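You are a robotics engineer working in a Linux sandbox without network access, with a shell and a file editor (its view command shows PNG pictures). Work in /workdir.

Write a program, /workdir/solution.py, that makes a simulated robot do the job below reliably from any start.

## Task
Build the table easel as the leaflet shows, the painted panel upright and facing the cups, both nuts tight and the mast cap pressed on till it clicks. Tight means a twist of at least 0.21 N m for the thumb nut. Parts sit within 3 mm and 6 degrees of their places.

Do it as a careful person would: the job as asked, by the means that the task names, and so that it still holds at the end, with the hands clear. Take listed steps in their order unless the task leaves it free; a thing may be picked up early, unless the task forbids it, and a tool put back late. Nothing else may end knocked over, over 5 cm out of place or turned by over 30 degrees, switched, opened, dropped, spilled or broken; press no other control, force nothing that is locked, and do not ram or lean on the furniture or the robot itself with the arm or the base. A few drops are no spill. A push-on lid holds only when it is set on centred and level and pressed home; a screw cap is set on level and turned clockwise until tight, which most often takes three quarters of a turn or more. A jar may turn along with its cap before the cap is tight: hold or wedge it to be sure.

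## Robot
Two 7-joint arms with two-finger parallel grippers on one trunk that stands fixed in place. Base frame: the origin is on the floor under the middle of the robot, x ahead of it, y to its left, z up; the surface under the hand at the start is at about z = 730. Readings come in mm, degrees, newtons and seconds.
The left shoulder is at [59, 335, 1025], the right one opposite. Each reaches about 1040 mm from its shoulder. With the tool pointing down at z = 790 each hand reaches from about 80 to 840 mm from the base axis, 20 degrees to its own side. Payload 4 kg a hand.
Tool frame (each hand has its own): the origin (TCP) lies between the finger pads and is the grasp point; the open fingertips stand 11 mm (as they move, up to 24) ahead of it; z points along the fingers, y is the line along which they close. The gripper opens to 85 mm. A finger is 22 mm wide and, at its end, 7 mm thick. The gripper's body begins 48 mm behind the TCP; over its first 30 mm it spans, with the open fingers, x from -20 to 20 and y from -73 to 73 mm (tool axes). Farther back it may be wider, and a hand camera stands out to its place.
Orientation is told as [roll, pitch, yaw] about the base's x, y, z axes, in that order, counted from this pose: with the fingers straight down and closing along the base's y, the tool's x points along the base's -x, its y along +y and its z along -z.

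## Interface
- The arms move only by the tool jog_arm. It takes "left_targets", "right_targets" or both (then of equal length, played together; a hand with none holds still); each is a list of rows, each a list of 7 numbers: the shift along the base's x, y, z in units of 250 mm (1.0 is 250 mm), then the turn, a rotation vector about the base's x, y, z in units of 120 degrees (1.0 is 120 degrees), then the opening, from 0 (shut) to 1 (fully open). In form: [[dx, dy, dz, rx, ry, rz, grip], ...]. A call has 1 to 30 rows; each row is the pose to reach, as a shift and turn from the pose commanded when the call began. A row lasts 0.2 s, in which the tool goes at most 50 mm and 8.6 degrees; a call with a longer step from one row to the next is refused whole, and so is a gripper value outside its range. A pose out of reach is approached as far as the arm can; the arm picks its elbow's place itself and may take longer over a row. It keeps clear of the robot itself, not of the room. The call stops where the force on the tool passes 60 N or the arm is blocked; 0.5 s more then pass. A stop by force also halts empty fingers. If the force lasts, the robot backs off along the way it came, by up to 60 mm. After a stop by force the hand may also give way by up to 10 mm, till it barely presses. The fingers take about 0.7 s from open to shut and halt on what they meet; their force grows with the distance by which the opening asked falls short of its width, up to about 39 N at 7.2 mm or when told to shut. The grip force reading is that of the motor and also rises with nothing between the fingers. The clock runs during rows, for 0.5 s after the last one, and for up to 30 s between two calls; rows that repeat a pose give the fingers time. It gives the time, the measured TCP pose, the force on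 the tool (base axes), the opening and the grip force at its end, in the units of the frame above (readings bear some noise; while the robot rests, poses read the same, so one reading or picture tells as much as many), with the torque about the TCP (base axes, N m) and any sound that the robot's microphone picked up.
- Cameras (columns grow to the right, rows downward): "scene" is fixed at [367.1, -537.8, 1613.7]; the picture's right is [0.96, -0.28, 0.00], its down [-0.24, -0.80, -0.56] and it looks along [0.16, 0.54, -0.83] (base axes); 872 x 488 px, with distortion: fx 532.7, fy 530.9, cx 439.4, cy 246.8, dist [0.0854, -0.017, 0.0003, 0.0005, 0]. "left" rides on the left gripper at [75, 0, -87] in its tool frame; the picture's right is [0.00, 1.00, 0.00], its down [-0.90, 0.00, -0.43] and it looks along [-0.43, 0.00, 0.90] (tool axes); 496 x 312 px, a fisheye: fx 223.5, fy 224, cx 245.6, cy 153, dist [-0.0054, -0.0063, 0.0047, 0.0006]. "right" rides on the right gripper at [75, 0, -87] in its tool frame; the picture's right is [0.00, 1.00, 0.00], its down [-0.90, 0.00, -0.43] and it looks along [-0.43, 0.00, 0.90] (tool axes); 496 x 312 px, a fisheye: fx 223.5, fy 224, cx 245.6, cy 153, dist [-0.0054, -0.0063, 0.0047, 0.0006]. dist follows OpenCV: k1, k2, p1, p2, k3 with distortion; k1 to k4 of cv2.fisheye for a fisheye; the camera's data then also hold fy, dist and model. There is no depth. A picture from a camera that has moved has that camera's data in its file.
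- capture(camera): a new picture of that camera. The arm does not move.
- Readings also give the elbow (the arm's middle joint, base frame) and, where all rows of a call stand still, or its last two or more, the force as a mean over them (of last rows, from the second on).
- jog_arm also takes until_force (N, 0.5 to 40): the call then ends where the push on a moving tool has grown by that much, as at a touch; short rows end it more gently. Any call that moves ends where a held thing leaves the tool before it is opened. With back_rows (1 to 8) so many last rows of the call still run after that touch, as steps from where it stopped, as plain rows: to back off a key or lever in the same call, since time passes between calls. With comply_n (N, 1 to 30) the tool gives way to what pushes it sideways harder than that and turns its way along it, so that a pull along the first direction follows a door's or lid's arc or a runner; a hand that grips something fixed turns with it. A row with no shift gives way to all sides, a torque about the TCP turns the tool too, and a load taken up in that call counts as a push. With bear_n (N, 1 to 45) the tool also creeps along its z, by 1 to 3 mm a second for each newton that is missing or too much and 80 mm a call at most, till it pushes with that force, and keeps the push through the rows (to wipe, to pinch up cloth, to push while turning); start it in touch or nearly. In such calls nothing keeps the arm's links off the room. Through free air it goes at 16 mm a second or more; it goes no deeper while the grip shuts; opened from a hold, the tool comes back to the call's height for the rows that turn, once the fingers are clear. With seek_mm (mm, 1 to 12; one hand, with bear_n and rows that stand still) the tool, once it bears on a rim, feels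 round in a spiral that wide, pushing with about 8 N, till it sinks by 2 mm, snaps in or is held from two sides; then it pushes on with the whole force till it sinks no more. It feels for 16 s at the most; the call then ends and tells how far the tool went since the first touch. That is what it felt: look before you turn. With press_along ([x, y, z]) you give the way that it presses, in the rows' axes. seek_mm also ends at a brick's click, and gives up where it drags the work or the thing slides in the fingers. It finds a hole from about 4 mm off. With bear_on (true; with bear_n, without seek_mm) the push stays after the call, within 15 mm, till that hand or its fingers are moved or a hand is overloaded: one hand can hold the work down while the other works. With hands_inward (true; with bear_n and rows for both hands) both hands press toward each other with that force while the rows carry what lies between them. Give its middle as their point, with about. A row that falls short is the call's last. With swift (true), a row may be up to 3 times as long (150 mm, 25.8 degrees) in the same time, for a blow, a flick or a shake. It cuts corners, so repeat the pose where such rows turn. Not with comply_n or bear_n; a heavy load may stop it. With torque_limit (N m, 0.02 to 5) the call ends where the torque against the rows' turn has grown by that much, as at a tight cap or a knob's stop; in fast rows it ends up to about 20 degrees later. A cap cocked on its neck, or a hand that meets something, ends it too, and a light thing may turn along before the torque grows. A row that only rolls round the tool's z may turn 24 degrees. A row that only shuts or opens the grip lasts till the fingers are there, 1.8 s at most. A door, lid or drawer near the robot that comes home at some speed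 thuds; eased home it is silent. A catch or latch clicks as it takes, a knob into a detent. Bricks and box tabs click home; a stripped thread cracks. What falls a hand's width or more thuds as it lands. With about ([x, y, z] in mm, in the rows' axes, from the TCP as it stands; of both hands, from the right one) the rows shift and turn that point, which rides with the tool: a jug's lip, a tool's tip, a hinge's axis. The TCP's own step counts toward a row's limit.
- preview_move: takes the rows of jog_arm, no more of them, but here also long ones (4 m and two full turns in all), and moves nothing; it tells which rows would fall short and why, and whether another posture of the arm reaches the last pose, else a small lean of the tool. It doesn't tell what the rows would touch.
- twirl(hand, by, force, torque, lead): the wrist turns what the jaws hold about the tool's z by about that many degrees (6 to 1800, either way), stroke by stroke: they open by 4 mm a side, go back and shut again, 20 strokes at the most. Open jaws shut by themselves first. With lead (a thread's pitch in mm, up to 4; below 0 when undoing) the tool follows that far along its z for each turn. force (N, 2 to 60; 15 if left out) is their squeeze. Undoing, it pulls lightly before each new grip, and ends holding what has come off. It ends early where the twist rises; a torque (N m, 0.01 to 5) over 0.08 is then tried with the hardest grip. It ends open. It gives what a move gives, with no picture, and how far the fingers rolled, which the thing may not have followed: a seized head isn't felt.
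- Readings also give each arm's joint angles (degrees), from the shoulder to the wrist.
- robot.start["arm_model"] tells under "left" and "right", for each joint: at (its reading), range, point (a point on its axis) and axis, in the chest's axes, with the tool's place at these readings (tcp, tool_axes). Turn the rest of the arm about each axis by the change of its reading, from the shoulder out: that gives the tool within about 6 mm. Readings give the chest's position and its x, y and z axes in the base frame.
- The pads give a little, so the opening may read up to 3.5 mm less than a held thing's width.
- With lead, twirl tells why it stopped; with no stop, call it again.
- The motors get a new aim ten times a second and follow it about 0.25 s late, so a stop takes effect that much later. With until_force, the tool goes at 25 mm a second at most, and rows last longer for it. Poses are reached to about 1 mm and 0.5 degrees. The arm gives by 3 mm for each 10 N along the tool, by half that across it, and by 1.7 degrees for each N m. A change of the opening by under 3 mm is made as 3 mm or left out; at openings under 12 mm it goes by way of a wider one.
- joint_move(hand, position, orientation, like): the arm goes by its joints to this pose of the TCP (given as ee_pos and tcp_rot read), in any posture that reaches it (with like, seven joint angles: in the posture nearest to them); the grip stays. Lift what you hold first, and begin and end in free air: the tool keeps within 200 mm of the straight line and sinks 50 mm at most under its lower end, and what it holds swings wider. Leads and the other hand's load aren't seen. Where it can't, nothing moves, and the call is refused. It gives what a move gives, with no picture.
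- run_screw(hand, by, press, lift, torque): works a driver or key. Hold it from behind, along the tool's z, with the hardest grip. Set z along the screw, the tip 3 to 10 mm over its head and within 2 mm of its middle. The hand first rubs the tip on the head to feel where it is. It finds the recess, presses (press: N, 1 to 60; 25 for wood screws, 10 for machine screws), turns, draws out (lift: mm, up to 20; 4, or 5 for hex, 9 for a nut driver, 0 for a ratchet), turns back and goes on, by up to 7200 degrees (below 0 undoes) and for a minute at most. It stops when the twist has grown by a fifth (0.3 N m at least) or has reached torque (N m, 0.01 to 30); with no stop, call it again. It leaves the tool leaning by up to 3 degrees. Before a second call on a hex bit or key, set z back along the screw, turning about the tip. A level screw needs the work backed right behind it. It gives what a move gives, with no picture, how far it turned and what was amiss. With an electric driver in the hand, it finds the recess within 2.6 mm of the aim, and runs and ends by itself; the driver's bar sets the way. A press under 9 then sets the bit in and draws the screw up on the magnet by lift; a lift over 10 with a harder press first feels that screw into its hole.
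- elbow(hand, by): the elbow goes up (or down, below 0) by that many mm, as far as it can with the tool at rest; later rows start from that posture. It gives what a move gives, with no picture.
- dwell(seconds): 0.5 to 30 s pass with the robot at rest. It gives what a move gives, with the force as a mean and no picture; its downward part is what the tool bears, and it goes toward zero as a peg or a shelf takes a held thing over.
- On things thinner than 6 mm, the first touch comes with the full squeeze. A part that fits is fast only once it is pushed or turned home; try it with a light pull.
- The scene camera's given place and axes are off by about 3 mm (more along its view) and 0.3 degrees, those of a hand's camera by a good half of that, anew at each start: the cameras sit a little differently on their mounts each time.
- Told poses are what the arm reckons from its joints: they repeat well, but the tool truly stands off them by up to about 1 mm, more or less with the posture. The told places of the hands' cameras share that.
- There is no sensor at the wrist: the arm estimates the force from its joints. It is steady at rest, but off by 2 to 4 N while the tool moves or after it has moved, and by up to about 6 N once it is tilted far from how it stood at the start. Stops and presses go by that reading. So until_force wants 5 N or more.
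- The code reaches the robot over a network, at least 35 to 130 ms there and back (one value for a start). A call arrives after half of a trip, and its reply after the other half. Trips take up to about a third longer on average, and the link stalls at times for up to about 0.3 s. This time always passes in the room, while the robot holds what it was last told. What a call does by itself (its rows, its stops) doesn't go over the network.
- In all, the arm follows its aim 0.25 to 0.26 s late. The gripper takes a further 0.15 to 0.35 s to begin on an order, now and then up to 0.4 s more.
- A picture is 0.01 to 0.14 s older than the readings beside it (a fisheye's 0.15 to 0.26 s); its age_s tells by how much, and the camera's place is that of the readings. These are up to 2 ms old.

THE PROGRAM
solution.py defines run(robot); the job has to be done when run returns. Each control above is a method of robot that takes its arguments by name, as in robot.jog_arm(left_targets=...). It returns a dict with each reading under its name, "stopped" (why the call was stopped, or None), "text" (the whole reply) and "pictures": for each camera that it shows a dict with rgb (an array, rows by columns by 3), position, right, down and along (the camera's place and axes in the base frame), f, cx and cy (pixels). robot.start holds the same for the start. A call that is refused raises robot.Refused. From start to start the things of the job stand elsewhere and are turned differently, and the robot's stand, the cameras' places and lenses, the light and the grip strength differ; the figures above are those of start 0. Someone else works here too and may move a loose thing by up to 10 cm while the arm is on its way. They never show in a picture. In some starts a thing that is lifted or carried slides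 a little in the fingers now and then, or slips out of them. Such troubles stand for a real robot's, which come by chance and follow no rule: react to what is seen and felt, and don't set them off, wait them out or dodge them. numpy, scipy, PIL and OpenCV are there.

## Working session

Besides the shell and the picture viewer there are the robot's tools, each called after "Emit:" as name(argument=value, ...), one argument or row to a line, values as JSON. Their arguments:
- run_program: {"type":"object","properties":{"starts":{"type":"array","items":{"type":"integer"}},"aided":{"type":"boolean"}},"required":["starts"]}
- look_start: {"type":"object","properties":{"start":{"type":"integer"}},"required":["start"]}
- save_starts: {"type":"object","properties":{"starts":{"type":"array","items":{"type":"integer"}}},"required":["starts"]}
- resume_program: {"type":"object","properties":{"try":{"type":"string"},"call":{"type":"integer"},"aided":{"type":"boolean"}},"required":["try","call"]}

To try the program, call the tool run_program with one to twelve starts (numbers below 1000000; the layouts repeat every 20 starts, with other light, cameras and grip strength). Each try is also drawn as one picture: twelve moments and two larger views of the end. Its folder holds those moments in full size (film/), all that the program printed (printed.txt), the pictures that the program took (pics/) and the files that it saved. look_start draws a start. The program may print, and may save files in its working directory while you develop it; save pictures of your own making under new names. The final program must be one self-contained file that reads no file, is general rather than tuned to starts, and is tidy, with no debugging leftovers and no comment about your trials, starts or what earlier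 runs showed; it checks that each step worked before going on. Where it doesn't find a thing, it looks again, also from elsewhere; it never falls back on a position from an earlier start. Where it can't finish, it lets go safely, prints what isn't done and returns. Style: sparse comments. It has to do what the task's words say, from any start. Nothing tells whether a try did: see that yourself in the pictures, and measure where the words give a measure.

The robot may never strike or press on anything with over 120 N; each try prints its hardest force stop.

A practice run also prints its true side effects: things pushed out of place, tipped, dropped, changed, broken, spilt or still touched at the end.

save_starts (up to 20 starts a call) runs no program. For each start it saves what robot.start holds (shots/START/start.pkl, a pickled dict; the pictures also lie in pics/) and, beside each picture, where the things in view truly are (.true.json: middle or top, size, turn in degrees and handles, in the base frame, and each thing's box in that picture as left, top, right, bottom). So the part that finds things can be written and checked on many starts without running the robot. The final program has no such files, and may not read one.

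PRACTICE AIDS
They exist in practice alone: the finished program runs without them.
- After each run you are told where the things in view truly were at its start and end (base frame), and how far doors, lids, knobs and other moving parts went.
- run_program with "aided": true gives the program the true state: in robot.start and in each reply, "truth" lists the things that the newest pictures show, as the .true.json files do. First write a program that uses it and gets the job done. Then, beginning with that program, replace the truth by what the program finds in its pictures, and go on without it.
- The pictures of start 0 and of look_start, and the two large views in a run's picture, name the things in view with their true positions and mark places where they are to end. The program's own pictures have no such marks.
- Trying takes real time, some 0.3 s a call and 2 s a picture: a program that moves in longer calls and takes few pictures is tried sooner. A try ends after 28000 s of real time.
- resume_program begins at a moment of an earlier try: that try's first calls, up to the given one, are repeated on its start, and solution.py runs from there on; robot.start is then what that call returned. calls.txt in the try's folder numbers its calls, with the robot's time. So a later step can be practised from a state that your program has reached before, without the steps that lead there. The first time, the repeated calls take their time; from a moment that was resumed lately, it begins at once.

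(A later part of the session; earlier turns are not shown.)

```bash
cd /workdir && cat src/e_find.py
```

```text
# ---------------------------------------------------------------- finding things

LANDMARKS = ('mat', 'base', 'block', 'leaflet')
FLAT = doubt((8., 8., .05), (.02, .02, 8.))


# How far the tops of the easel's flat parts lie over their origins.
TOPS = {'base': 0., 'ledge': 20., 'rail': 22.}


def ground(points, things, ease=10.):
    """Height of the table, the mat or the easel under the points."""
    height = np.full(points.shape[:-1], TABLE if things else MAT)
    for thing in things:
        if thing.kind == 'mat' or thing.kind in TOPS and thing.T[2, 3] > MAT + 20:
            top = thing.T[2, 3] + TOPS.get(thing.kind, 0)
            local = place(inv(thing.T), points)[..., :2] - thing.shape.middle[:2]
            inside = np.min(thing.shape.solids.half[0, :2] - np.abs(local), -1)
            share = ramp(inside, -ease, ease) if thing.kind == 'mat' else ramp(inside, 0, .1) * ((top < MAT + 40) | (points[..., 2] > top - 5))
            height = np.maximum(height, TABLE + (top - TABLE) * share)
    return height


def spread(rows, n):
    return rows[np.unique(np.linspace(0, len(rows) - 1, n).astype(int))] if len(rows) else rows


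class Chart:
    """Pictures laid onto layers at even heights over the ground or a given level, as edge directions and colours."""
    LAYER = 8.

    def __init__(self, views, xs, ys, things, cell=3., level=None):
        self.views, self.cell, self.corner = views, cell, np.array([xs[0], ys[0]])
        self.points = grid(xs, ys, cell, 0.)
        self.points[..., 2] = level or ground(self.points, things)
        self.tall, self.maps, self.hints = [t for t in things if t.middle[2] > MAT + 50], {}, []

    def sights(self, layer):
        """For each view: where the layer lies in it, and how much it counts there."""
        points = self.points + Z * layer * self.LAYER
        coarse = cv2.resize(points, None, fx=.25, fy=.25)
        for view in self.views:
            seen = view.shows(view.project(coarse))
            seen[seen] = view.clear(coarse[seen], self.tall)
            weight = cv2.blur(seen.astype(np.float32), (3, 3)) ** 3 / norm(coarse - view.T[:3, 3]) ** 3 * 1e7
            yield view, view.project(points), cv2.resize(weight.astype(np.float32), points.shape[1::-1])

    def layer(self, layer, colour):
        if layer not in self.maps:
            total, sums = .03, dict.fromkeys([*COLOURS, 'cos', 'sin'], 0)
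            for view, uv, weight in self.sights(layer):
                image = view.sample(view.image, uv)
                gx, gy = (cv2.Sobel(image, -1, *order, scale=.125) for order in ((0, 1), (1, 0)))
                xx, yy, xy = (np.einsum('ijk,ijk->ij', *pair) for pair in ((gx, gx), (gy, gy), (gx, gy)))
                share = weight / (xx + yy + 50)
                sums['cos'] += (xx - yy) * share
                sums['sin'] += 2 * xy * share
                for name, likeness in zip(COLOURS, view.likeness(COLOURS, uv)):
                    sums[name] += likeness * weight
                total += weight
            self.maps[layer] = {k: cv2.GaussianBlur(v / total, None, .8).astype(np.float16) for k, v in sums.items()}
        return self.maps[layer][colour].astype(np.float32)

    def match(self, terms, layers):
        """The weighted sum of the maps, each taken at its offset from every cell."""
        h, w = self.points.shape[:2]
        out = np.zeros((h, w), np.float32)
        for (x, y, z), colour, weight in terms:
            key = int(round(z / self.LAYER)), colour
            if key not in layers:
                layers[key] = self.layer(*key)
            i, j = int(round(x / self.cell)), int(round(y / self.cell))
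            if abs(i) < h and abs(j) < w:
                source = layers[key][max(i, 0):h + min(i, 0), max(j, 0):w + min(j, 0)]
                out[max(-i, 0):h - max(i, 0), max(-j, 0):w - max(j, 0)] += source * np.float32(weight)
        return out

    def guesses(self, kind, rest, free, count, headings=None):
        """The best places and headings for a kind that rests in the given way."""
        shape = SHAPES[kind]
        T = pose(-rest @ shape.middle * [1, 1, 0] - Z * (shape.hull @ rest[2]).min(), rest)
        if kind == 'mat':
            T = np.eye(4)
        if kind == 'washer' and self.points[..., 2].min() < MAT + 5:
            T = shifted(T, Z * 4)
        eye = place(inv(T), [-1500, 0, 2000] if kind in ('panel', 'leaflet') else Z * 3000)
        points, across, rims, _ = shape.outline(eye)
        edges = np.stack([place(T, points), unit(across @ rest.T * [1, 1, 0])], 1)
        faces = shape.faces[(np.sum(shape.faces[:, 1] * unit(eye - shape.faces[:, 0]), 1) > .3), 0]
        inside, colour = place(T, faces[~shape.hides(eye, faces)]), shape.colour
        outside = edges[rims, 0] + edges[rims, 1] * 5
        outside = outside[~shape.hides(eye, place(inv(T), outside * [1, 1, 0]))]
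        if kind == 'panel':
            inside, colour = place(T, WHEEL[WHEEL[:, 1] > WHEEL[:, 2] - .5] * 41 + [-2, 0, 75]), 'paint'
        edges, inside, outside = (spread(a[a.reshape(len(a), -1)[:, 2] < 85], n) for a, n in ((edges, 44), (inside, 20), (outside, 20)))
        if headings is None:
            alike = 1 if kind in ROUND and abs(rest[2, 2]) > .99 else RESTS[kind][2]
            headings = np.arange(0, alike, np.clip(np.degrees(2.5 * self.cell / shape.radius), 2, 30))
        best, heading, layers = np.full(free.shape, -9.), np.zeros(free.shape), {}
        for a in headings:
            R = rot(Z * a)
            terms = [(p, colour, .5 / len(inside)) for p in inside @ R.T]
            terms += [(p, colour, -.3 / len(outside)) for p in outside @ R.T]
            for p, (x, y, _) in edges @ R.T:
                terms += [(p, 'cos', (x * x - y * y) / len(edges)), (p, 'sin', 2 * x * y / len(edges))]
            worth = self.match(terms, layers)
            heading[worth > best] = a
            best = np.maximum(best, worth)
        best[~free] = -9
        found = []
        for _ in range(count):
            at = np.unravel_index(best.argmax(), best.shape)
            if best[at] < .12 or found and best[at] < .5 * found[0][0]:
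                break
            found.append((best[at], Thing(kind, pose(self.points[at], rot(Z * heading[at])) @ T)))
            best[norm(self.points - self.points[at]) < max(12, .15 * shape.radius)] = -9
        return found


def best_views(thing, views, others, count):
    def worth(view):
        points = place(thing.T, spread(thing.shape.hull, 24))
        seen = view.shows(view.project(points))
        seen[seen] = view.clear(points[seen], [t for t in others if t is not thing])
        return np.sum(seen / norm(points - view.T[:3, 3]))
    return [v for v in sorted(views, key=worth, reverse=True)[:count] if worth(v) > 0]


def support(thing, views, others):
    """The length of a thing's edges that the pictures bear out, and the length that they should show."""
    sums = np.zeros(2)
    for view in views:
        points, across, rims, _ = thing.outline(view, others)
        if len(points):
            found, strength, scale = view.edges(place(thing.T, points), across @ thing.T[:3, :3].T, 2.5)
            weight = np.minimum(scale * thing.shape.step, 4) * np.where(rims, 1, .6)
            sums += [weight @ (ramp(strength, 2, 7) * np.exp(-(found / (.7 + .25 * scale)) ** 2)), weight.sum()]
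    return sums


def tint(thing, views, others):
    """The share of a thing's visible surface that has its colour."""
    shape, sums = thing.shape, np.array([.2, .5])
    for view in views:
        eye = place(inv(thing.T), view.T[:3, 3])
        faces = shape.faces[np.sum(shape.faces[:, 1] * unit(eye - shape.faces[:, 0]), 1) > .3, 0]
        # The panel's edges are bare wood.
        faces = place(thing.T, faces[~shape.hides(eye, faces) & ((thing.kind != 'panel') | (faces[:, 0] < -1.9))])
        faces = faces[view.shows(view.project(faces)) & view.clear(faces, [t for t in others if t is not thing])]
        if len(faces):
            weight = (300 / norm(thing.middle - view.T[:3, 3])) ** 2
            sums += [view.likeness([shape.colour], view.project(faces))[0].sum() * weight, len(faces) * weight]
    return sums[0] / sums[1]


def merit(thing, views, others):
    """Near 0.8 for a thing that is plainly there, under 0.4 for one that is not."""
    shown, due = support(thing, views, others)
    return shown / (due + 20) * ramp(tint(thing, views, others), .05, .35)


def update(thing, views, others, near, far, prior=None, riders=(), jumps=(), credible=lambda T: True):
    """Fits a thing near its expected pose, unless the pictures clearly show that it has moved. Tells whether it has."""
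    group, prior = (thing, *riders), thing.T if prior is None else prior
    links, about = [inv(thing.T) @ t.T for t in group], thing.shape.middle

    def settle(T):
        for part, link in zip(group, links):
            part.T = squared(T @ link)

    def fit(start, reaches, trust):
        # A thing that looks a little too small seems to lie farther off, which is no real shift.
        depth = np.r_[.02 * (place(prior, about) - views[-1].T[:3, 3]), 0, 0, 0]
        lenient = np.linalg.inv(np.linalg.inv(trust) + np.outer(depth, depth))
        settle(start)
        refine(thing, views, others, reaches, lenient, prior, riders)
        shown, due = sum(support(part, views, others) for part in group)
        miss = np.linalg.solve(trust, lenient @ offset(thing.T, prior, about))
        return shown - .3 * due - miss @ far @ miss, due, miss @ near @ miss, nudged(prior, miss, place(prior, about))

    worth, due, surprise, T = fit(thing.T, (4, 3, 2, 1.5), near)
    better, _, _, moved = max((fit(start, (8, 6, 4, 3, 2, 1.5), far) for start in (T, *jumps)), key=lambda f: f[0])
    changed = due > 40 and (better > worth + .08 * due + 6 or surprise > 14 and better > worth - 3) and credible(moved)
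    if changed: log('   moved', thing.kind, round(worth), round(better), round(due), round(surprise), offset(moved, prior, thing.shape.middle).round(1))  # dev
    settle(moved if changed else T)
    return changed


def resemblance(kind, old, was, view, T):
    """The share of the edges of a thing in an old picture that a new one shows alike, given its poses in both."""
    points, across, _, _ = Thing(kind, was).outline(old)
    if not len(points):
        return 0.
    (a, first, _), (b, second, _) = (v.edges(place(P, points), across @ P[:3, :3].T, 2.5) for v, P in ((old, was), (view, T)))
    weight = ramp(first, 3, 8)
    return weight @ (ramp(second, 2, 5) * np.exp(-((a - b) / .7) ** 2)) / (weight.sum() + 3)


def overlap(thing, others):
    """The share of a thing that lies inside others, under the table or behind the leaflet, whose drawings look like the parts."""
    points = place(thing.T, thing.shape.faces[:, 0] - thing.shape.faces[:, 1] * 1.5)
    inside = points[:, 2] < TABLE - 1
    for other in others:
        if other is not thing and norm(other.middle - thing.middle) < other.shape.radius + thing.shape.radius:
            local = place(inv(other.T), points)
            if other.kind == 'leaflet':
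                local[:, 0] = np.minimum(local[:, 0], 0)
            inside |= other.shape.holds(local)
    return inside.mean()


def upended(thing):
    """The pose of a round part that fills much the same place the other way round."""
    return turned(thing.T, thing.T[:3, 0] * 180, place(thing.T, Z * {'nut': 9, 'cap': 8, 'cup': 17}[thing.kind]))


def openness(cup, views):
    """How surely the pictures show a cup's mouth where it is believed to be: below zero for the other end.

    Going outward, the mouth gets lighter at the inside of its rim, the bottom only at its very edge.
    """
    total, radii = 0., np.arange(9, 24, .5)
    for view in views:
        eye = place(inv(cup.T), view.T[:3, 3])
        end = Z * 34 * (eye[2] > 17)
        points = place(cup.T, end + circle(96)[:, None] * radii[:, None])
        uv = view.project(points)
        seen = (view.shows(uv[::4, 20]) & view.clear(points[::4, 18], ())).reshape(2, -1).all(0)
        light = np.log(view.sample(view.image, uv)[..., 0].reshape(24, 4, -1).mean(1) + 150)
        steps = light[:, 3:] - light[:, :-3]
        peaks = (steps[:, :-1] > .04) & (steps[:, :-1] >= steps[:, 1:])
        widths = np.where(peaks.any(1), radii[peaks.argmax(1)] + .75, 20).reshape(2, -1).sum(0)[seen]
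        if len(widths) > 4:
            facing = unit(eye - end)[2]
            total += np.sign(facing) * ramp(abs(facing), .42, .72) * np.clip((33.7 - np.median(widths)) / 1.5, -1, 1)
    return total


def hollowness(cap, views):
    """Like openness, for the cap's hole: a spot darker than all round it, unless the light falls straight in."""
    total, radii = 0., np.arange(.5, 7)
    rays = grid((-8, 9), (-8, 9), 1, 0.).reshape(-1, 1, 3) + (circle(12)[:, None] * radii[:, None]).reshape(-1, 3)
    for view in views:
        toward = view.T[:3, 3] - cap.middle
        if norm(toward) < 240 and view.clear(cap.middle[None], ()).all():
            uv = view.project(cap.middle + rays @ swing(Z, toward).T)
            light = np.log(view.sample(view.image, uv)[..., 0] + 10).reshape(len(rays), 12, -1)
            darkness, facing = (light - np.minimum.accumulate(light, 2)).max(2).min(1).max(), -unit(toward) @ cap.T[:3, 2]
            total += np.sign(facing) * ramp(abs(facing), .35, .7) * np.clip((darkness - .5) / .4, -.5, 1)
    return total


def variants(thing, fallen):
    """Poses that a first fit may have been taken for."""
    x, y, z = thing.T[:3, :3].T
    turns = {'ledge': [y * 15, y * -15, Z * 180], 'rail': [y * a for a in (20, -20, 90, -90, 180) if fallen or (rot(y * a) @ z)[2] > -.4],
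             'clamp': [x * 20, x * -20, y * 15, y * -15, Z * 180]}.get(thing.kind, [])
    if thing.kind in ('upright', 'mast', 'peg'):
        turns = [Z * 180] + [z * 90] * fallen
    if thing.kind in ('nut', 'cap', 'cup'):
        axes = [Z, -Z, -z] + [n * np.sin(a) + Z * np.cos(a) for a, k in ((.5, 6), (1, 9), (1.57, 12), (2.2, 6)) for n in circle(k)]
        turns = [rotvec(swing(z, axis)) for axis in axes if fallen or axis[2] > -.3]
    return [Thing(thing.kind, turned(thing.T, turn, thing.middle)) for turn in turns]


def trust_in(thing):
    if thing.kind == 'washer':
        return doubt(5., 2.)
    return FLAT if thing.kind in LANDMARKS else doubt(5., 15.)


def levelled(thing, things, fallen=False):
    """The thing lying flat on the ground, if it all but does."""
    R, hull = thing.T[:3, :3], place(thing.T, thing.shape.hull)
    inward = unit((thing.middle - hull) * [1, 1, 0]) * (9 if thing.kind == 'washer' else 1.5)
    floor = ground(hull + inward, [t for t in things if t is not thing], .1)
    k = np.abs(R[2]).argmax()
    up = R[:, k] * np.sign(R[2, k])
    if thing.kind in ROUND and k != 2:
        # Without its cradle a peg rests on its tip.
        up = unit(unit(Z - R[:, 2] * R[2, 2]) - R[:, 2] * .14 * (thing.kind == 'peg' and (fallen or thing.fallen)))
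    if angle(up, Z) > 18 or thing.kind == 'panel' or np.ptp(floor) > 1 and thing.kind != 'ledge':
        return None
    flat = Thing(thing.kind, turned(thing.T, rotvec(swing(up, Z)), thing.middle))
    sunk = floor.max() - place(flat.T, thing.shape.hull)[:, 2].min()
    flat.T = shifted(flat.T, Z * (sunk + 8 * (thing.kind == 'washer' and sunk < -4 and floor.max() < MAT + 5)))
    low, high = {'washer': (-3, 3), 'cap': (-6, 6)}.get(thing.kind, (-3, 6))
    return flat if low < flat.middle[2] - thing.middle[2] < high else None


def polish(thing, views, things, fallen=False):
    """Tries other ways in which a thing may lie, and keeps the one that explains the most."""
    others = [t for t in things if t is not thing]
    views = best_views(thing, views, others, 5)

    def worth(fit):
        shown, due = support(fit, views, others)
        return (shown - .4 * due) * (1 - 3 * overlap(fit, others)) + (80 * min(hollowness(fit, views), 0) if fit.kind == 'cap' else 0)

    fits = variants(thing, fallen)
    for fit in fits:
        refine(fit, views, others, (4, 3, 2), doubt(3., 12.))
    fits = [Thing(thing.kind, thing.T)] + sorted(fits, key=worth)[-4:]
    for fit in fits:
        refine(fit, views, others, (3, 2.5, 2, 1.5, 1.5), trust_in(fit))
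    best = max(fits, key=worth)
    if thing.kind in ('nut', 'cap') and (fallen or best.T[2, 2] < .3):
        twins = [Thing(thing.kind, upended(best) @ pose(Z * d)) for d in (-4.5, 0, 4.5)]
        for twin in twins:
            refine(twin, views, others, (3, 2, 1.5), trust_in(twin))
        best = max(best, *twins, key=worth)
    if thing.kind == 'cup' and openness(best, views) + .25 * best.T[:3, 2] @ thing.T[:3, 2] < 0:
        best.T = upended(best)
    flat = levelled(best, others, fallen)
    if flat:
        refine(flat, views, others, (3, 2, 1.5), FLAT)
    # The cap is so round that its outline says little about its tilt and height.
    share = .3 if thing.kind == 'cap' and best.T[2, 2] > .9 else .8
    thing.T = flat.T if flat and (worth(flat) > share * worth(best) or gap(flat.T, best.T)[1] < 3) else best.T


def landmark(chart, kind, things, headings=None):
    """The mat, the easel's base or the leaflet, or None."""
    free = chart.points[..., 2] < TABLE + 6 if kind == 'leaflet' else chart.points[..., 2] > 0
    for likely, thing in chart.guesses(kind, RESTS[kind][0][0], free, 1, headings):
        log(kind, round(likely, 2), thing.middle)  # dev
        if likely > (.45 if kind == 'leaflet' else .58):
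            refine(thing, best_views(thing, chart.views, things, 6), things, (7, 6, 5, 4, 3, 2, 1.5), FLAT)
            return thing


def search(chart, kind, count, things, fallen=False, rests=None):
    """Up to `count` more things of a kind that the chart's pictures show. Doubtful ones are left as hints on the chart."""
    free = chart.points[..., 2] < ground(chart.points, things) + 15
    standing = Solids.join(t.shape.solids.moved(t.T) for t in things if t.kind not in ('mat', 'base'))
    for i in range(len(standing)):
        free &= standing[i:i + 1].distance(chart.points.reshape(-1, 3) + Z * 7).reshape(free.shape) > 2
    rests = rests or RESTS[kind][0] + RESTS[kind][1] * fallen
    guesses = [g for rest in rests for g in chart.guesses(kind, rest, free, count + 3)]
    guesses = sorted(guesses, key=lambda g: -g[0])[:count * len(rests) + 3]
    fits = []
    for likely, thing in guesses:
        views = best_views(thing, chart.views, things, 5)
        refine(thing, views, things, (6, 5, 4, 3, 2, 1.5), trust_in(thing))
        fits.append((likely + merit(thing, views, things) - overlap(thing, things), likely, thing))
    tried = []
    for rank, likely, thing in sorted(fits, key=lambda f: -f[0]):
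        if rank < .65 or len(tried) > count + 1 or sum(worth > .65 for worth, _, _ in tried) >= count:
            break
        if all(norm(thing.middle - t.middle) > 6 or worth < .5 for worth, _, t in tried):
            polish(thing, chart.views, things, fallen)
            tried.append((merit(thing, best_views(thing, chart.views, things, 5), things) - overlap(thing, things), likely, thing))
    found = []
    for worth, likely, thing in sorted(tried, key=lambda f: -f[0] - .5 * f[1]):
        if len(found) < count and overlap(thing, found) < .05:
            if worth > .4 and worth + likely > 1:
                found.append(thing)
            elif worth + likely > .75 and all(norm(thing.middle - hint) > 30 for hint in chart.hints):
                chart.hints.append(thing.middle)
    log(kind, *[(round(w, 2), round(k, 2), *t.middle.astype(int).tolist(), int(angle(t.T[:3, 2], Z)), t in found) for w, k, t in tried])  # dev
    return found


def rummage(views, kind, xs, ys, things):
    """Like search, for a fallen thing that leans on something or has landed on the easel."""
    found, props = [], []
    for rest in RESTS[kind][0] + RESTS[kind][1]:
        size = np.ptp(SHAPES[kind].hull @ rest.T, axis=0)[:2]
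        props += [rot((Y, X)[size.argmax()] * np.degrees(rise / size.max())) @ rest for rise in (-50, -28, 28, 50) if size.max() > 40]
    for level in [MAT] + [t.T[2, 3] + TOPS[t.kind] for t in things if t.kind in TOPS and t.T[2, 3] > MAT + 20]:
        found += search(Chart(views, xs, ys, things, level=level), kind, 1, things, True, props * bool(level == MAT))
    return sorted(found, key=lambda thing: merit(thing, best_views(thing, views, things, 5), things))[-1:]
```

View /workdir/tmp/b.png

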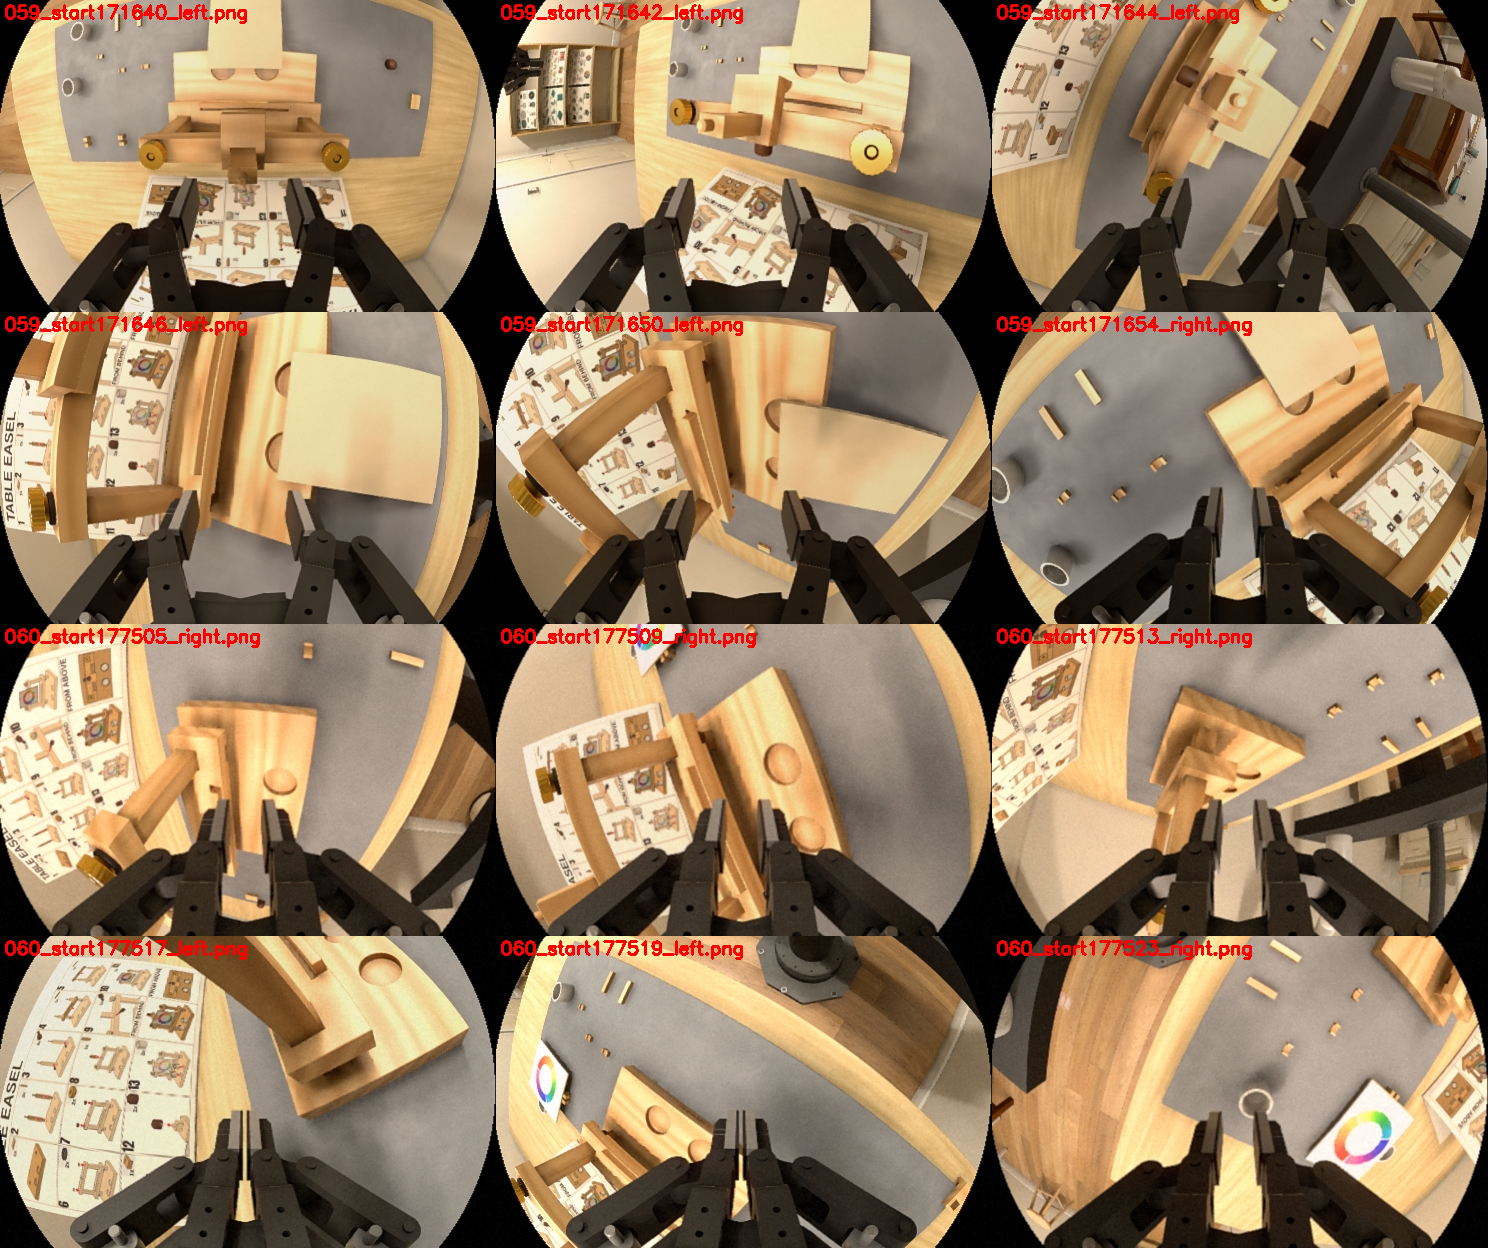

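```bash
cd /workdir && for f in recover survey inspect vantage seize; do cat src/h_rig.py src/i_job.py | awk -v f="def $f\\\\(" '$0 ~ f {p=1; print; next} p && /^    def /{exit} p' | grep -v "# dev"; done; sed -n '21,104p' src/g_plan.py; sed -n 1,40p src/f_arm.py; grep -n "^TABLE\|^MAT\|TABLE, MAT" src/*.py
```

```text
    def recover(self, thing):
        """Finds a thing again that has been moved or has fallen."""
        others = [t for t in self.things if t is not thing]
        # One that has not fallen may still stand about where it stood.
        self.things = others + [Thing(thing.kind, thing.T)] * bool(not thing.fallen or thing.kind == 'panel' and thing.T[2, 3] < MAT + 50)
        last = thing.middle * [1, 1, 0] + Z * MAT if thing.fallen else thing.middle
        everywhere = [place(self.mat.T, [x, y, 0]) for x, y in ((-120, 300), (150, 350), (150, 0), (150, -350), (-120, -300), (-150, 0))]
        views, hints = [], []
        try:
            for spots in ([last, last], [last], sorted(everywhere, key=lambda p: norm(p - last))[:3], everywhere):
                for spot in hints + spots:
                    views += filter(None, [self.vantage(spot, 260, views[-2:])])
                if not views:
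                    continue
                xs, ys = last[:2, None] + [-220, 220]
                chart = Chart(views, xs, ys, others) if len(spots) < 3 else self.chart(views, others=others)
                found, hints = search(chart, thing.kind, 1, others, thing.fallen), chart.hints[:1]
                if not found and thing.fallen and len(views) > 2 and thing.kind != 'panel':
                    found = rummage(views, thing.kind, xs, ys, others)
                if found:
                    thing.T, thing.views, thing.checked = found[0].T, views, False
                    return
        finally:
            self.things = others + [thing]
        raise Lost(f'the {thing.kind} was not found')

    def survey(self):
        self.find_mat()
        for arm in self.arms:
            arm.mount.patch = place(self.mat.T, grid((-160, 160), (-425, 425), 14, 0.).reshape(-1, 3))
        for x, height, pitch, y in [(-100, 255, 15, y) for y in (0, 160, 320)] + [(0, 270, -5, y) for y in (320, 160, 0)]:
            R = rot(Y * pitch) @ DOWN
            tools = [pose(place(self.mat.T, [x, y + first, height]) - R @ EYE, R) for first in (75, -405)]
            self.jog({arm: between(arm.aim, arm.within_reach(T)) for arm, T in zip(self.arms, tools)})
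            for arm in self.arms:
                self.look(arm)
        self.tune()
        self.base = landmark(self.chart(self.views, 5.), 'base', self.things, np.arange(-45, 46, 3.))
        if not self.base:
            raise Failed('the base was not found')
        self.things.append(self.base)
        chart = self.chart(self.views, 4., 450)
        self.things += filter(None, [landmark(chart, 'leaflet', self.things, np.arange(-40, 41, 2.))])
        self.things += search(chart, 'panel', 1, self.things)
        self.tune()
        self.take_stock()
        self.things += search(self.chart(self.views), 'block', 1, self.things)
        self.tune()
        for fallen in (False, True):
            for spots in ([(200, -300), (200, 0), (200, 300)], [(-80, -460), (-200, 0), (-80, 480)]):
                if self.missing():
                    for x, y in spots:
                        self.vantage(place(self.mat.T, [x, y, 0]), 250, self.views[-6:] if fallen else ())
                    self.take_stock(fallen)
        for thing in list(self.things):
            self.things += fixtures(thing, self.mat)

    def inspect(self, thing, count):
        """Fits a thing's pose to new close pictures from several sides, and to one more if it fits them poorly."""
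        views, earlier, others = [], best_views(thing, thing.views, self.things, 2), [t for t in self.things if t is not thing]
        for more in (2 if thing.kind == 'cap' else count, 1):
            for view in filter(None, (self.vantage(thing.middle, 130 + thing.shape.radius, views) for _ in range(more))):
                views.append(view)
                seen = Thing(thing.kind, thing.T)
                refine(seen, [view], others, (6, 4, 3, 2), doubt(3., 3.))
                if merit(seen, [view], others) < .2:
                    raise Astray
            thing.views = views + earlier
            polish(thing, thing.views, self.things, thing.fallen)
            if not views or merit(thing, views, others) > .55:
                break
        for end in sorted(np.outer(SIDES, thing.T[:3, 2]), key=lambda axis: axis @ (X - 2 * Z)) if thing.kind == 'cup' else ():
            if openness(thing, views) < .6:
                views += filter(None, [self.vantage(thing.middle + end * 10, 160, side=unit(end + Z * .5))])
                polish(thing, views or earlier, self.things, thing.fallen)

    def vantage(self, target, distance, unlike=(), side=np.zeros(3)):
        """Takes a picture of a point from a clear spot toward a side, unlike the given views. None if there is no such spot."""
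        leans = [np.zeros(3)] + [n * a for a in (20, 40, 55) for n in circle(10)]
        turns = [rot(lean) @ rot(Z * yaw) @ DOWN for lean in leans for yaw in range(0, 360, 30)]
        sight = rot(Y * -12) @ Z
        tools = np.array([pose(target - R @ (EYE + sight * distance), R) for R in turns])
        eyes = target - tools[:, :3, :3] @ sight * distance
        alike = sum(20 * ramp(unit(eyes - target) @ unit(v.T[:3, 3] - target), .75, .97) for v in unlike)
        alike -= 60 * unit(eyes - target) @ side
        others = [t for t in self.things if not t.shape.solids.distance(place(inv(t.T), [target])).min() < 8]
        points, spots = target + np.vstack([circle(6) * 15, Z * 5]), []
        for thing in (t for t in others if t.kind != 'mat'):
            points = points[thing.shape.solids.distance(place(inv(thing.T), points)).min(1) > 2]
        for arm in (a for a in self.arms if not a.thing):
            away = np.array([np.dot(gap(arm.aim, T), (.01, .04)) for T in tools])
            spots += [(cost, arm, T, eye) for cost, T, eye in zip(strain(arm, tools) + away + alike, tools, eyes) if cost < np.inf]
        tries, rooms = 12, {arm: self.room(arm if self.other(arm).thing else None) for arm in self.arms}
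        for _, arm, tool, eye in sorted(spots, key=lambda s: s[0]):
            if not any(t.shape.hides(place(inv(t.T), eye), place(inv(t.T), points)).sum() > 1 for t in others if t.kind != 'mat'):
                if rooms[arm].admits(self.balls(arm), [tool], 25):
                    self.use(arm)
                    if self.travel(arm, tool):
                        return self.look(arm)
                    tries -= 1
                    if not tries:
                        break

    # ------------------------------------------------------------ taking stock

    def seize(self, thing, way):
        arm, grip = way.arm, way.grip
        self.use(arm)
        arm.grip = way.gapes[0]
        tool = thing.T @ way.taken
        self.reach(arm, backed(tool), [tool, lifted(arm, thing, tool)])
        self.confirm(thing, self.look(arm))
        if thing.kind == 'panel':
            thing.T = righted(thing.T, .2)
        tool = thing.T @ way.taken
        self.move(arm, backed(tool, 22))
        # A washer that lies flat offers so little edge that the fingertips have to brush the ground.
        sink = 1.6 * (thing.kind == 'washer' and thing.T[2, 3] < ground(thing.middle, self.things, .1) + 2)
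        if self.push(arm, shifted(tool, -Z * sink)) and gap(arm.at, tool)[0] > 2.5:
            self.move(arm, backed(tool))
            raise Astray
        self.jaws(arm, max(grip.width - 4, 0) if thing.kind == 'cup' else 0)
        if not max(grip.width - 4, arm.grip + 1.5) < arm.opening < grip.width + 2.5:
            self.jaws(arm, way.gapes[0])
            self.move(arm, backed(tool))
            raise Astray
        # The fingers centre a part and square it up, but leave it as it was along the pads.
        miss = offset(inv(tool) @ arm.at, np.eye(4), np.zeros(3)) * [1, 0, 1, 0, 1, 0]
        arm.thing, arm.plan, arm.hold = thing, way, inv(way.given @ pose(miss[:3], rot(miss[3:])))
        arm.seat, arm.source, arm.glimpse = arm.hold, arm.at @ arm.hold, (self.look(arm), arm.hold)
        if thing.kind == 'cup' and openness(thing, self.views[-2:]) < -.4:
            self.escape(arm)
            thing.T = upended(thing)
            raise Reversed


class Grip:
    def __init__(self, shape, width, spot, depth, R, inside):
        self.width, self.spot = width, np.array(spot, float)
        self.T = pose(self.spot + R[:, 2] * (depth - tip(width)), R)
        pads = [place(self.T, PAD + Z * tip(width) + Y * s * (width / 2 - .15)) for s in SIDES]
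        contact, balls = pads[0][inside(pads[0]) & inside(pads[1])], hand_balls(width + 3)
        self.cost = np.inf
        if len(contact) >= 5 and (shape.bulk.distance(place(self.T, balls[:, :3])) > balls[:, 3:]).all():
            firm = norm(contact - contact.mean(0)).mean()
            self.cost = 40 / firm + norm(cross(contact.mean(0) - shape.middle, R[:, 1])) / 8


def approaches(kind, axis, step):
    """The tool's axes all around a closing axis."""
    return [rot(axis * a) @ swing(Y, axis) @ rot(Z * flip) for flip in (180, 0)[kind in ROUND:] for a in np.arange(0, 360, step)]


@functools.lru_cache(None)
def grips(kind):
    shape, step = SHAPES[kind], {'rail': 15, 'clamp': 15, 'panel': 15, 'ledge': 3.75}.get(kind, 7.5)
    found = [Grip(shape, width, spot, depth, R, shape.holds)
             for (axis, width), spot, depth in itertools.product(*HOLDS[kind]) for R in approaches(kind, axis, step)]
    return [grip for grip in found if grip.cost < 40]


def pinches(thing, slack=.8):
    """Poorer grips across a part or any block of it, also off the pads' middle, as low as the ground or a step in it allows."""
    shape, up, found = thing.shape, thing.T[2, :3], []
    blocks = np.r_[np.stack([shape.solids.T[:, :3, 3], shape.solids.half], 1), [[shape.middle, np.ptp(shape.hull, axis=0) / 2]]]
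    axes = (unit(cross(up + X * 1e-4, Z)), Z) if thing.kind in ROUND else (X, Y, Z)
    for (centre, half), axis in itertools.product(blocks[np.unique(blocks.round(), True, axis=0)[1]], axes):
        along, width, slope = np.eye(3)[np.argmax(half * (axis < .99))], 2 * norm(half * axis), abs(axis @ up)
        spots = centre + np.outer(ticks(half @ along, 30), along) if width < 70 and slope < .6 else []
        for spot, aside, R in itertools.product(spots, (-8, -4, 0, 4, 8), approaches(thing.kind, axis, 7.5 if thing.kind in ROUND else 15)):
            spot, sink = spot + R[:, 0] * aside, -R[:, 2] @ up
            height = spot @ up - (shape.hull @ up).min() - 10.5 * abs(R[:, 0] @ up) - (width / 2 + 7) * slope - .3
            for depth in {min((height - step) / sink, 6) for step in (0, 4, 8, 12, 26)} if sink > .2 else ():
                if depth > -12:
                    found.append(Grip(shape, width, spot, depth, R, lambda p: shape.bulk.distance(p).min(1) < slack))
                    found[-1].cost += abs(aside) / 2 + 70 * abs(R[:, 0] @ up) * (thing.kind == 'washer')
    return [grip for grip in found if grip.cost < 40]


def twins(kind):
    """The turns that leave a part as it was."""
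    if kind in ROUND:
        turns = [rot(Z * a) for a in range(0, 360, 15)]
    else:
        turns = [rot(Z * a) for a in ((0, 180) if kind in ('upright', 'mast', 'rail') else (0,))]
    return np.array([pose(R=R) for R in turns])


def strain(arm, tools):
    """How ill the tool poses suit the arm."""
    lean = np.degrees(np.arccos(np.clip(-tools[..., 2, 2], -1, 1)))
    stretch, outward = arm.stretch(tools), unit((tools[..., :3, 3] - arm.shoulder) * [1, 1, 0])
    cost = (lean / 22) ** 2 + 14 * ramp(stretch, 650, REACH) ** 3 + 1.5 * np.sum(tools[..., :3, 0] * outward, -1)
    cost += 8 * ramp(-np.sum(tools[..., :3, 2] * outward, -1), .4, .9) + 3 * ramp(-tools[..., 1, 3] * arm.side, -100, 250)
    return np.where((stretch < REACH) & (stretch > 270) & (lean < 100) & (tools[..., 1, 3] * arm.side > -260), cost, np.inf)


def gape(room, grip, tool, extras=(14, 9)):
    """An opening with which the empty hand can come to this pose or leave it, or None."""
    if room.admits(hand_balls(grip.width), [tool], .6):
        for extra in extras:
            width = min(85, max(grip.width + extra, 12))
            if room.admits(hand_balls(width), [backed(tool, d) for d in (0, 7, 15, 25, 40, STANDOFF)], [.6, 1, 1.5, 2, 3, 4]):
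                return width


class Plan:
    """Which hand takes a thing how, and how it turns it on the way. Poses are the part's unless they are named tool."""

    def __init__(self, arm, grip, taken, given, gapes):
        self.arm, self.grip, self.taken, self.given, self.gapes = arm, grip, taken, given, gapes


def righted(T, share=1.):
    """A leaning panel's pose, turned toward the upright in its slot."""
    return turned(T, rotvec(swing(T[:3, 2], Z)) * share, place(T, Z * 10))


def freed(thing, tool):


# ---------------------------------------------------------------- an arm's reach and bulk

WRIST, REACH, STANDOFF = 309.5, 732., 55.


def beads(start, end, radius):
    n = int(np.ceil(norm(np.subtract(end, start)) / radius)) + 1
    return np.column_stack([np.linspace(start, end, n), np.full(n, radius)])


def packed(x, y, z):
    """Rows of centre and radius: balls that fill a block, and points on its corners."""
    T, half, _ = box(x, y, z)
    r = half.min()
    centres = itertools.product(*[np.linspace(r - h, h - r, int(np.ceil((h - r) * 1.4 / r)) + 1) for h in half])
    corners = np.array(list(itertools.product(SIDES, repeat=3))) * half
    return np.vstack([[(*c, r) for c in centres], np.c_[corners, np.zeros(8)]]) + np.r_[T[:3, 3], 0]


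@functools.lru_cache(None)
def hand_balls(width):
    """The gripper, its camera and the wrist as balls, each as large as it has to be kept clear."""
    w, t = width / 2, tip(width)
    pad = packed(10.5, (w, w + 7), (t - 37.5, t - .7))
    links = np.vstack([packed(7, (w + 6, w + 13), (t - 45, t - 7)), packed(14, (w + 5, w + 30), (t - 57, t - 42)),
                       *[beads((x, w + 26, t - 48), (x, 62, -78), 8) for x in (-5, 5)],
                       *[beads((x, w + 7, t - 47), (x, 13, -80), 6) for x in (-13.5, 13.5)]]) + [0, 0, 0, .7]
    finger = np.vstack([pad, links])
    body = np.vstack([packed(20, 42, (-100, -50)), packed((-56, -28), 20, (-122, -84)), packed((66, 100), 16, (-118, -84)),
                      packed((38, 78), 48, (-176, -136)), beads((0, 0, -125), (0, 0, -290), 47), [(0, 0, -WRIST, 62)]])
    return np.vstack([finger, finger * [1, -1, 1, 1], body + [0, 0, 0, 3]])


def load_balls(thing, hold):
    points = np.vstack([spread(thing.shape.hull, 120), spread(thing.shape.faces[:, 0], 120)])
    return np.c_[place(hold, points), np.zeros(len(points))]


src/a_geom.py:14:TABLE, MAT = 730., 742.
```

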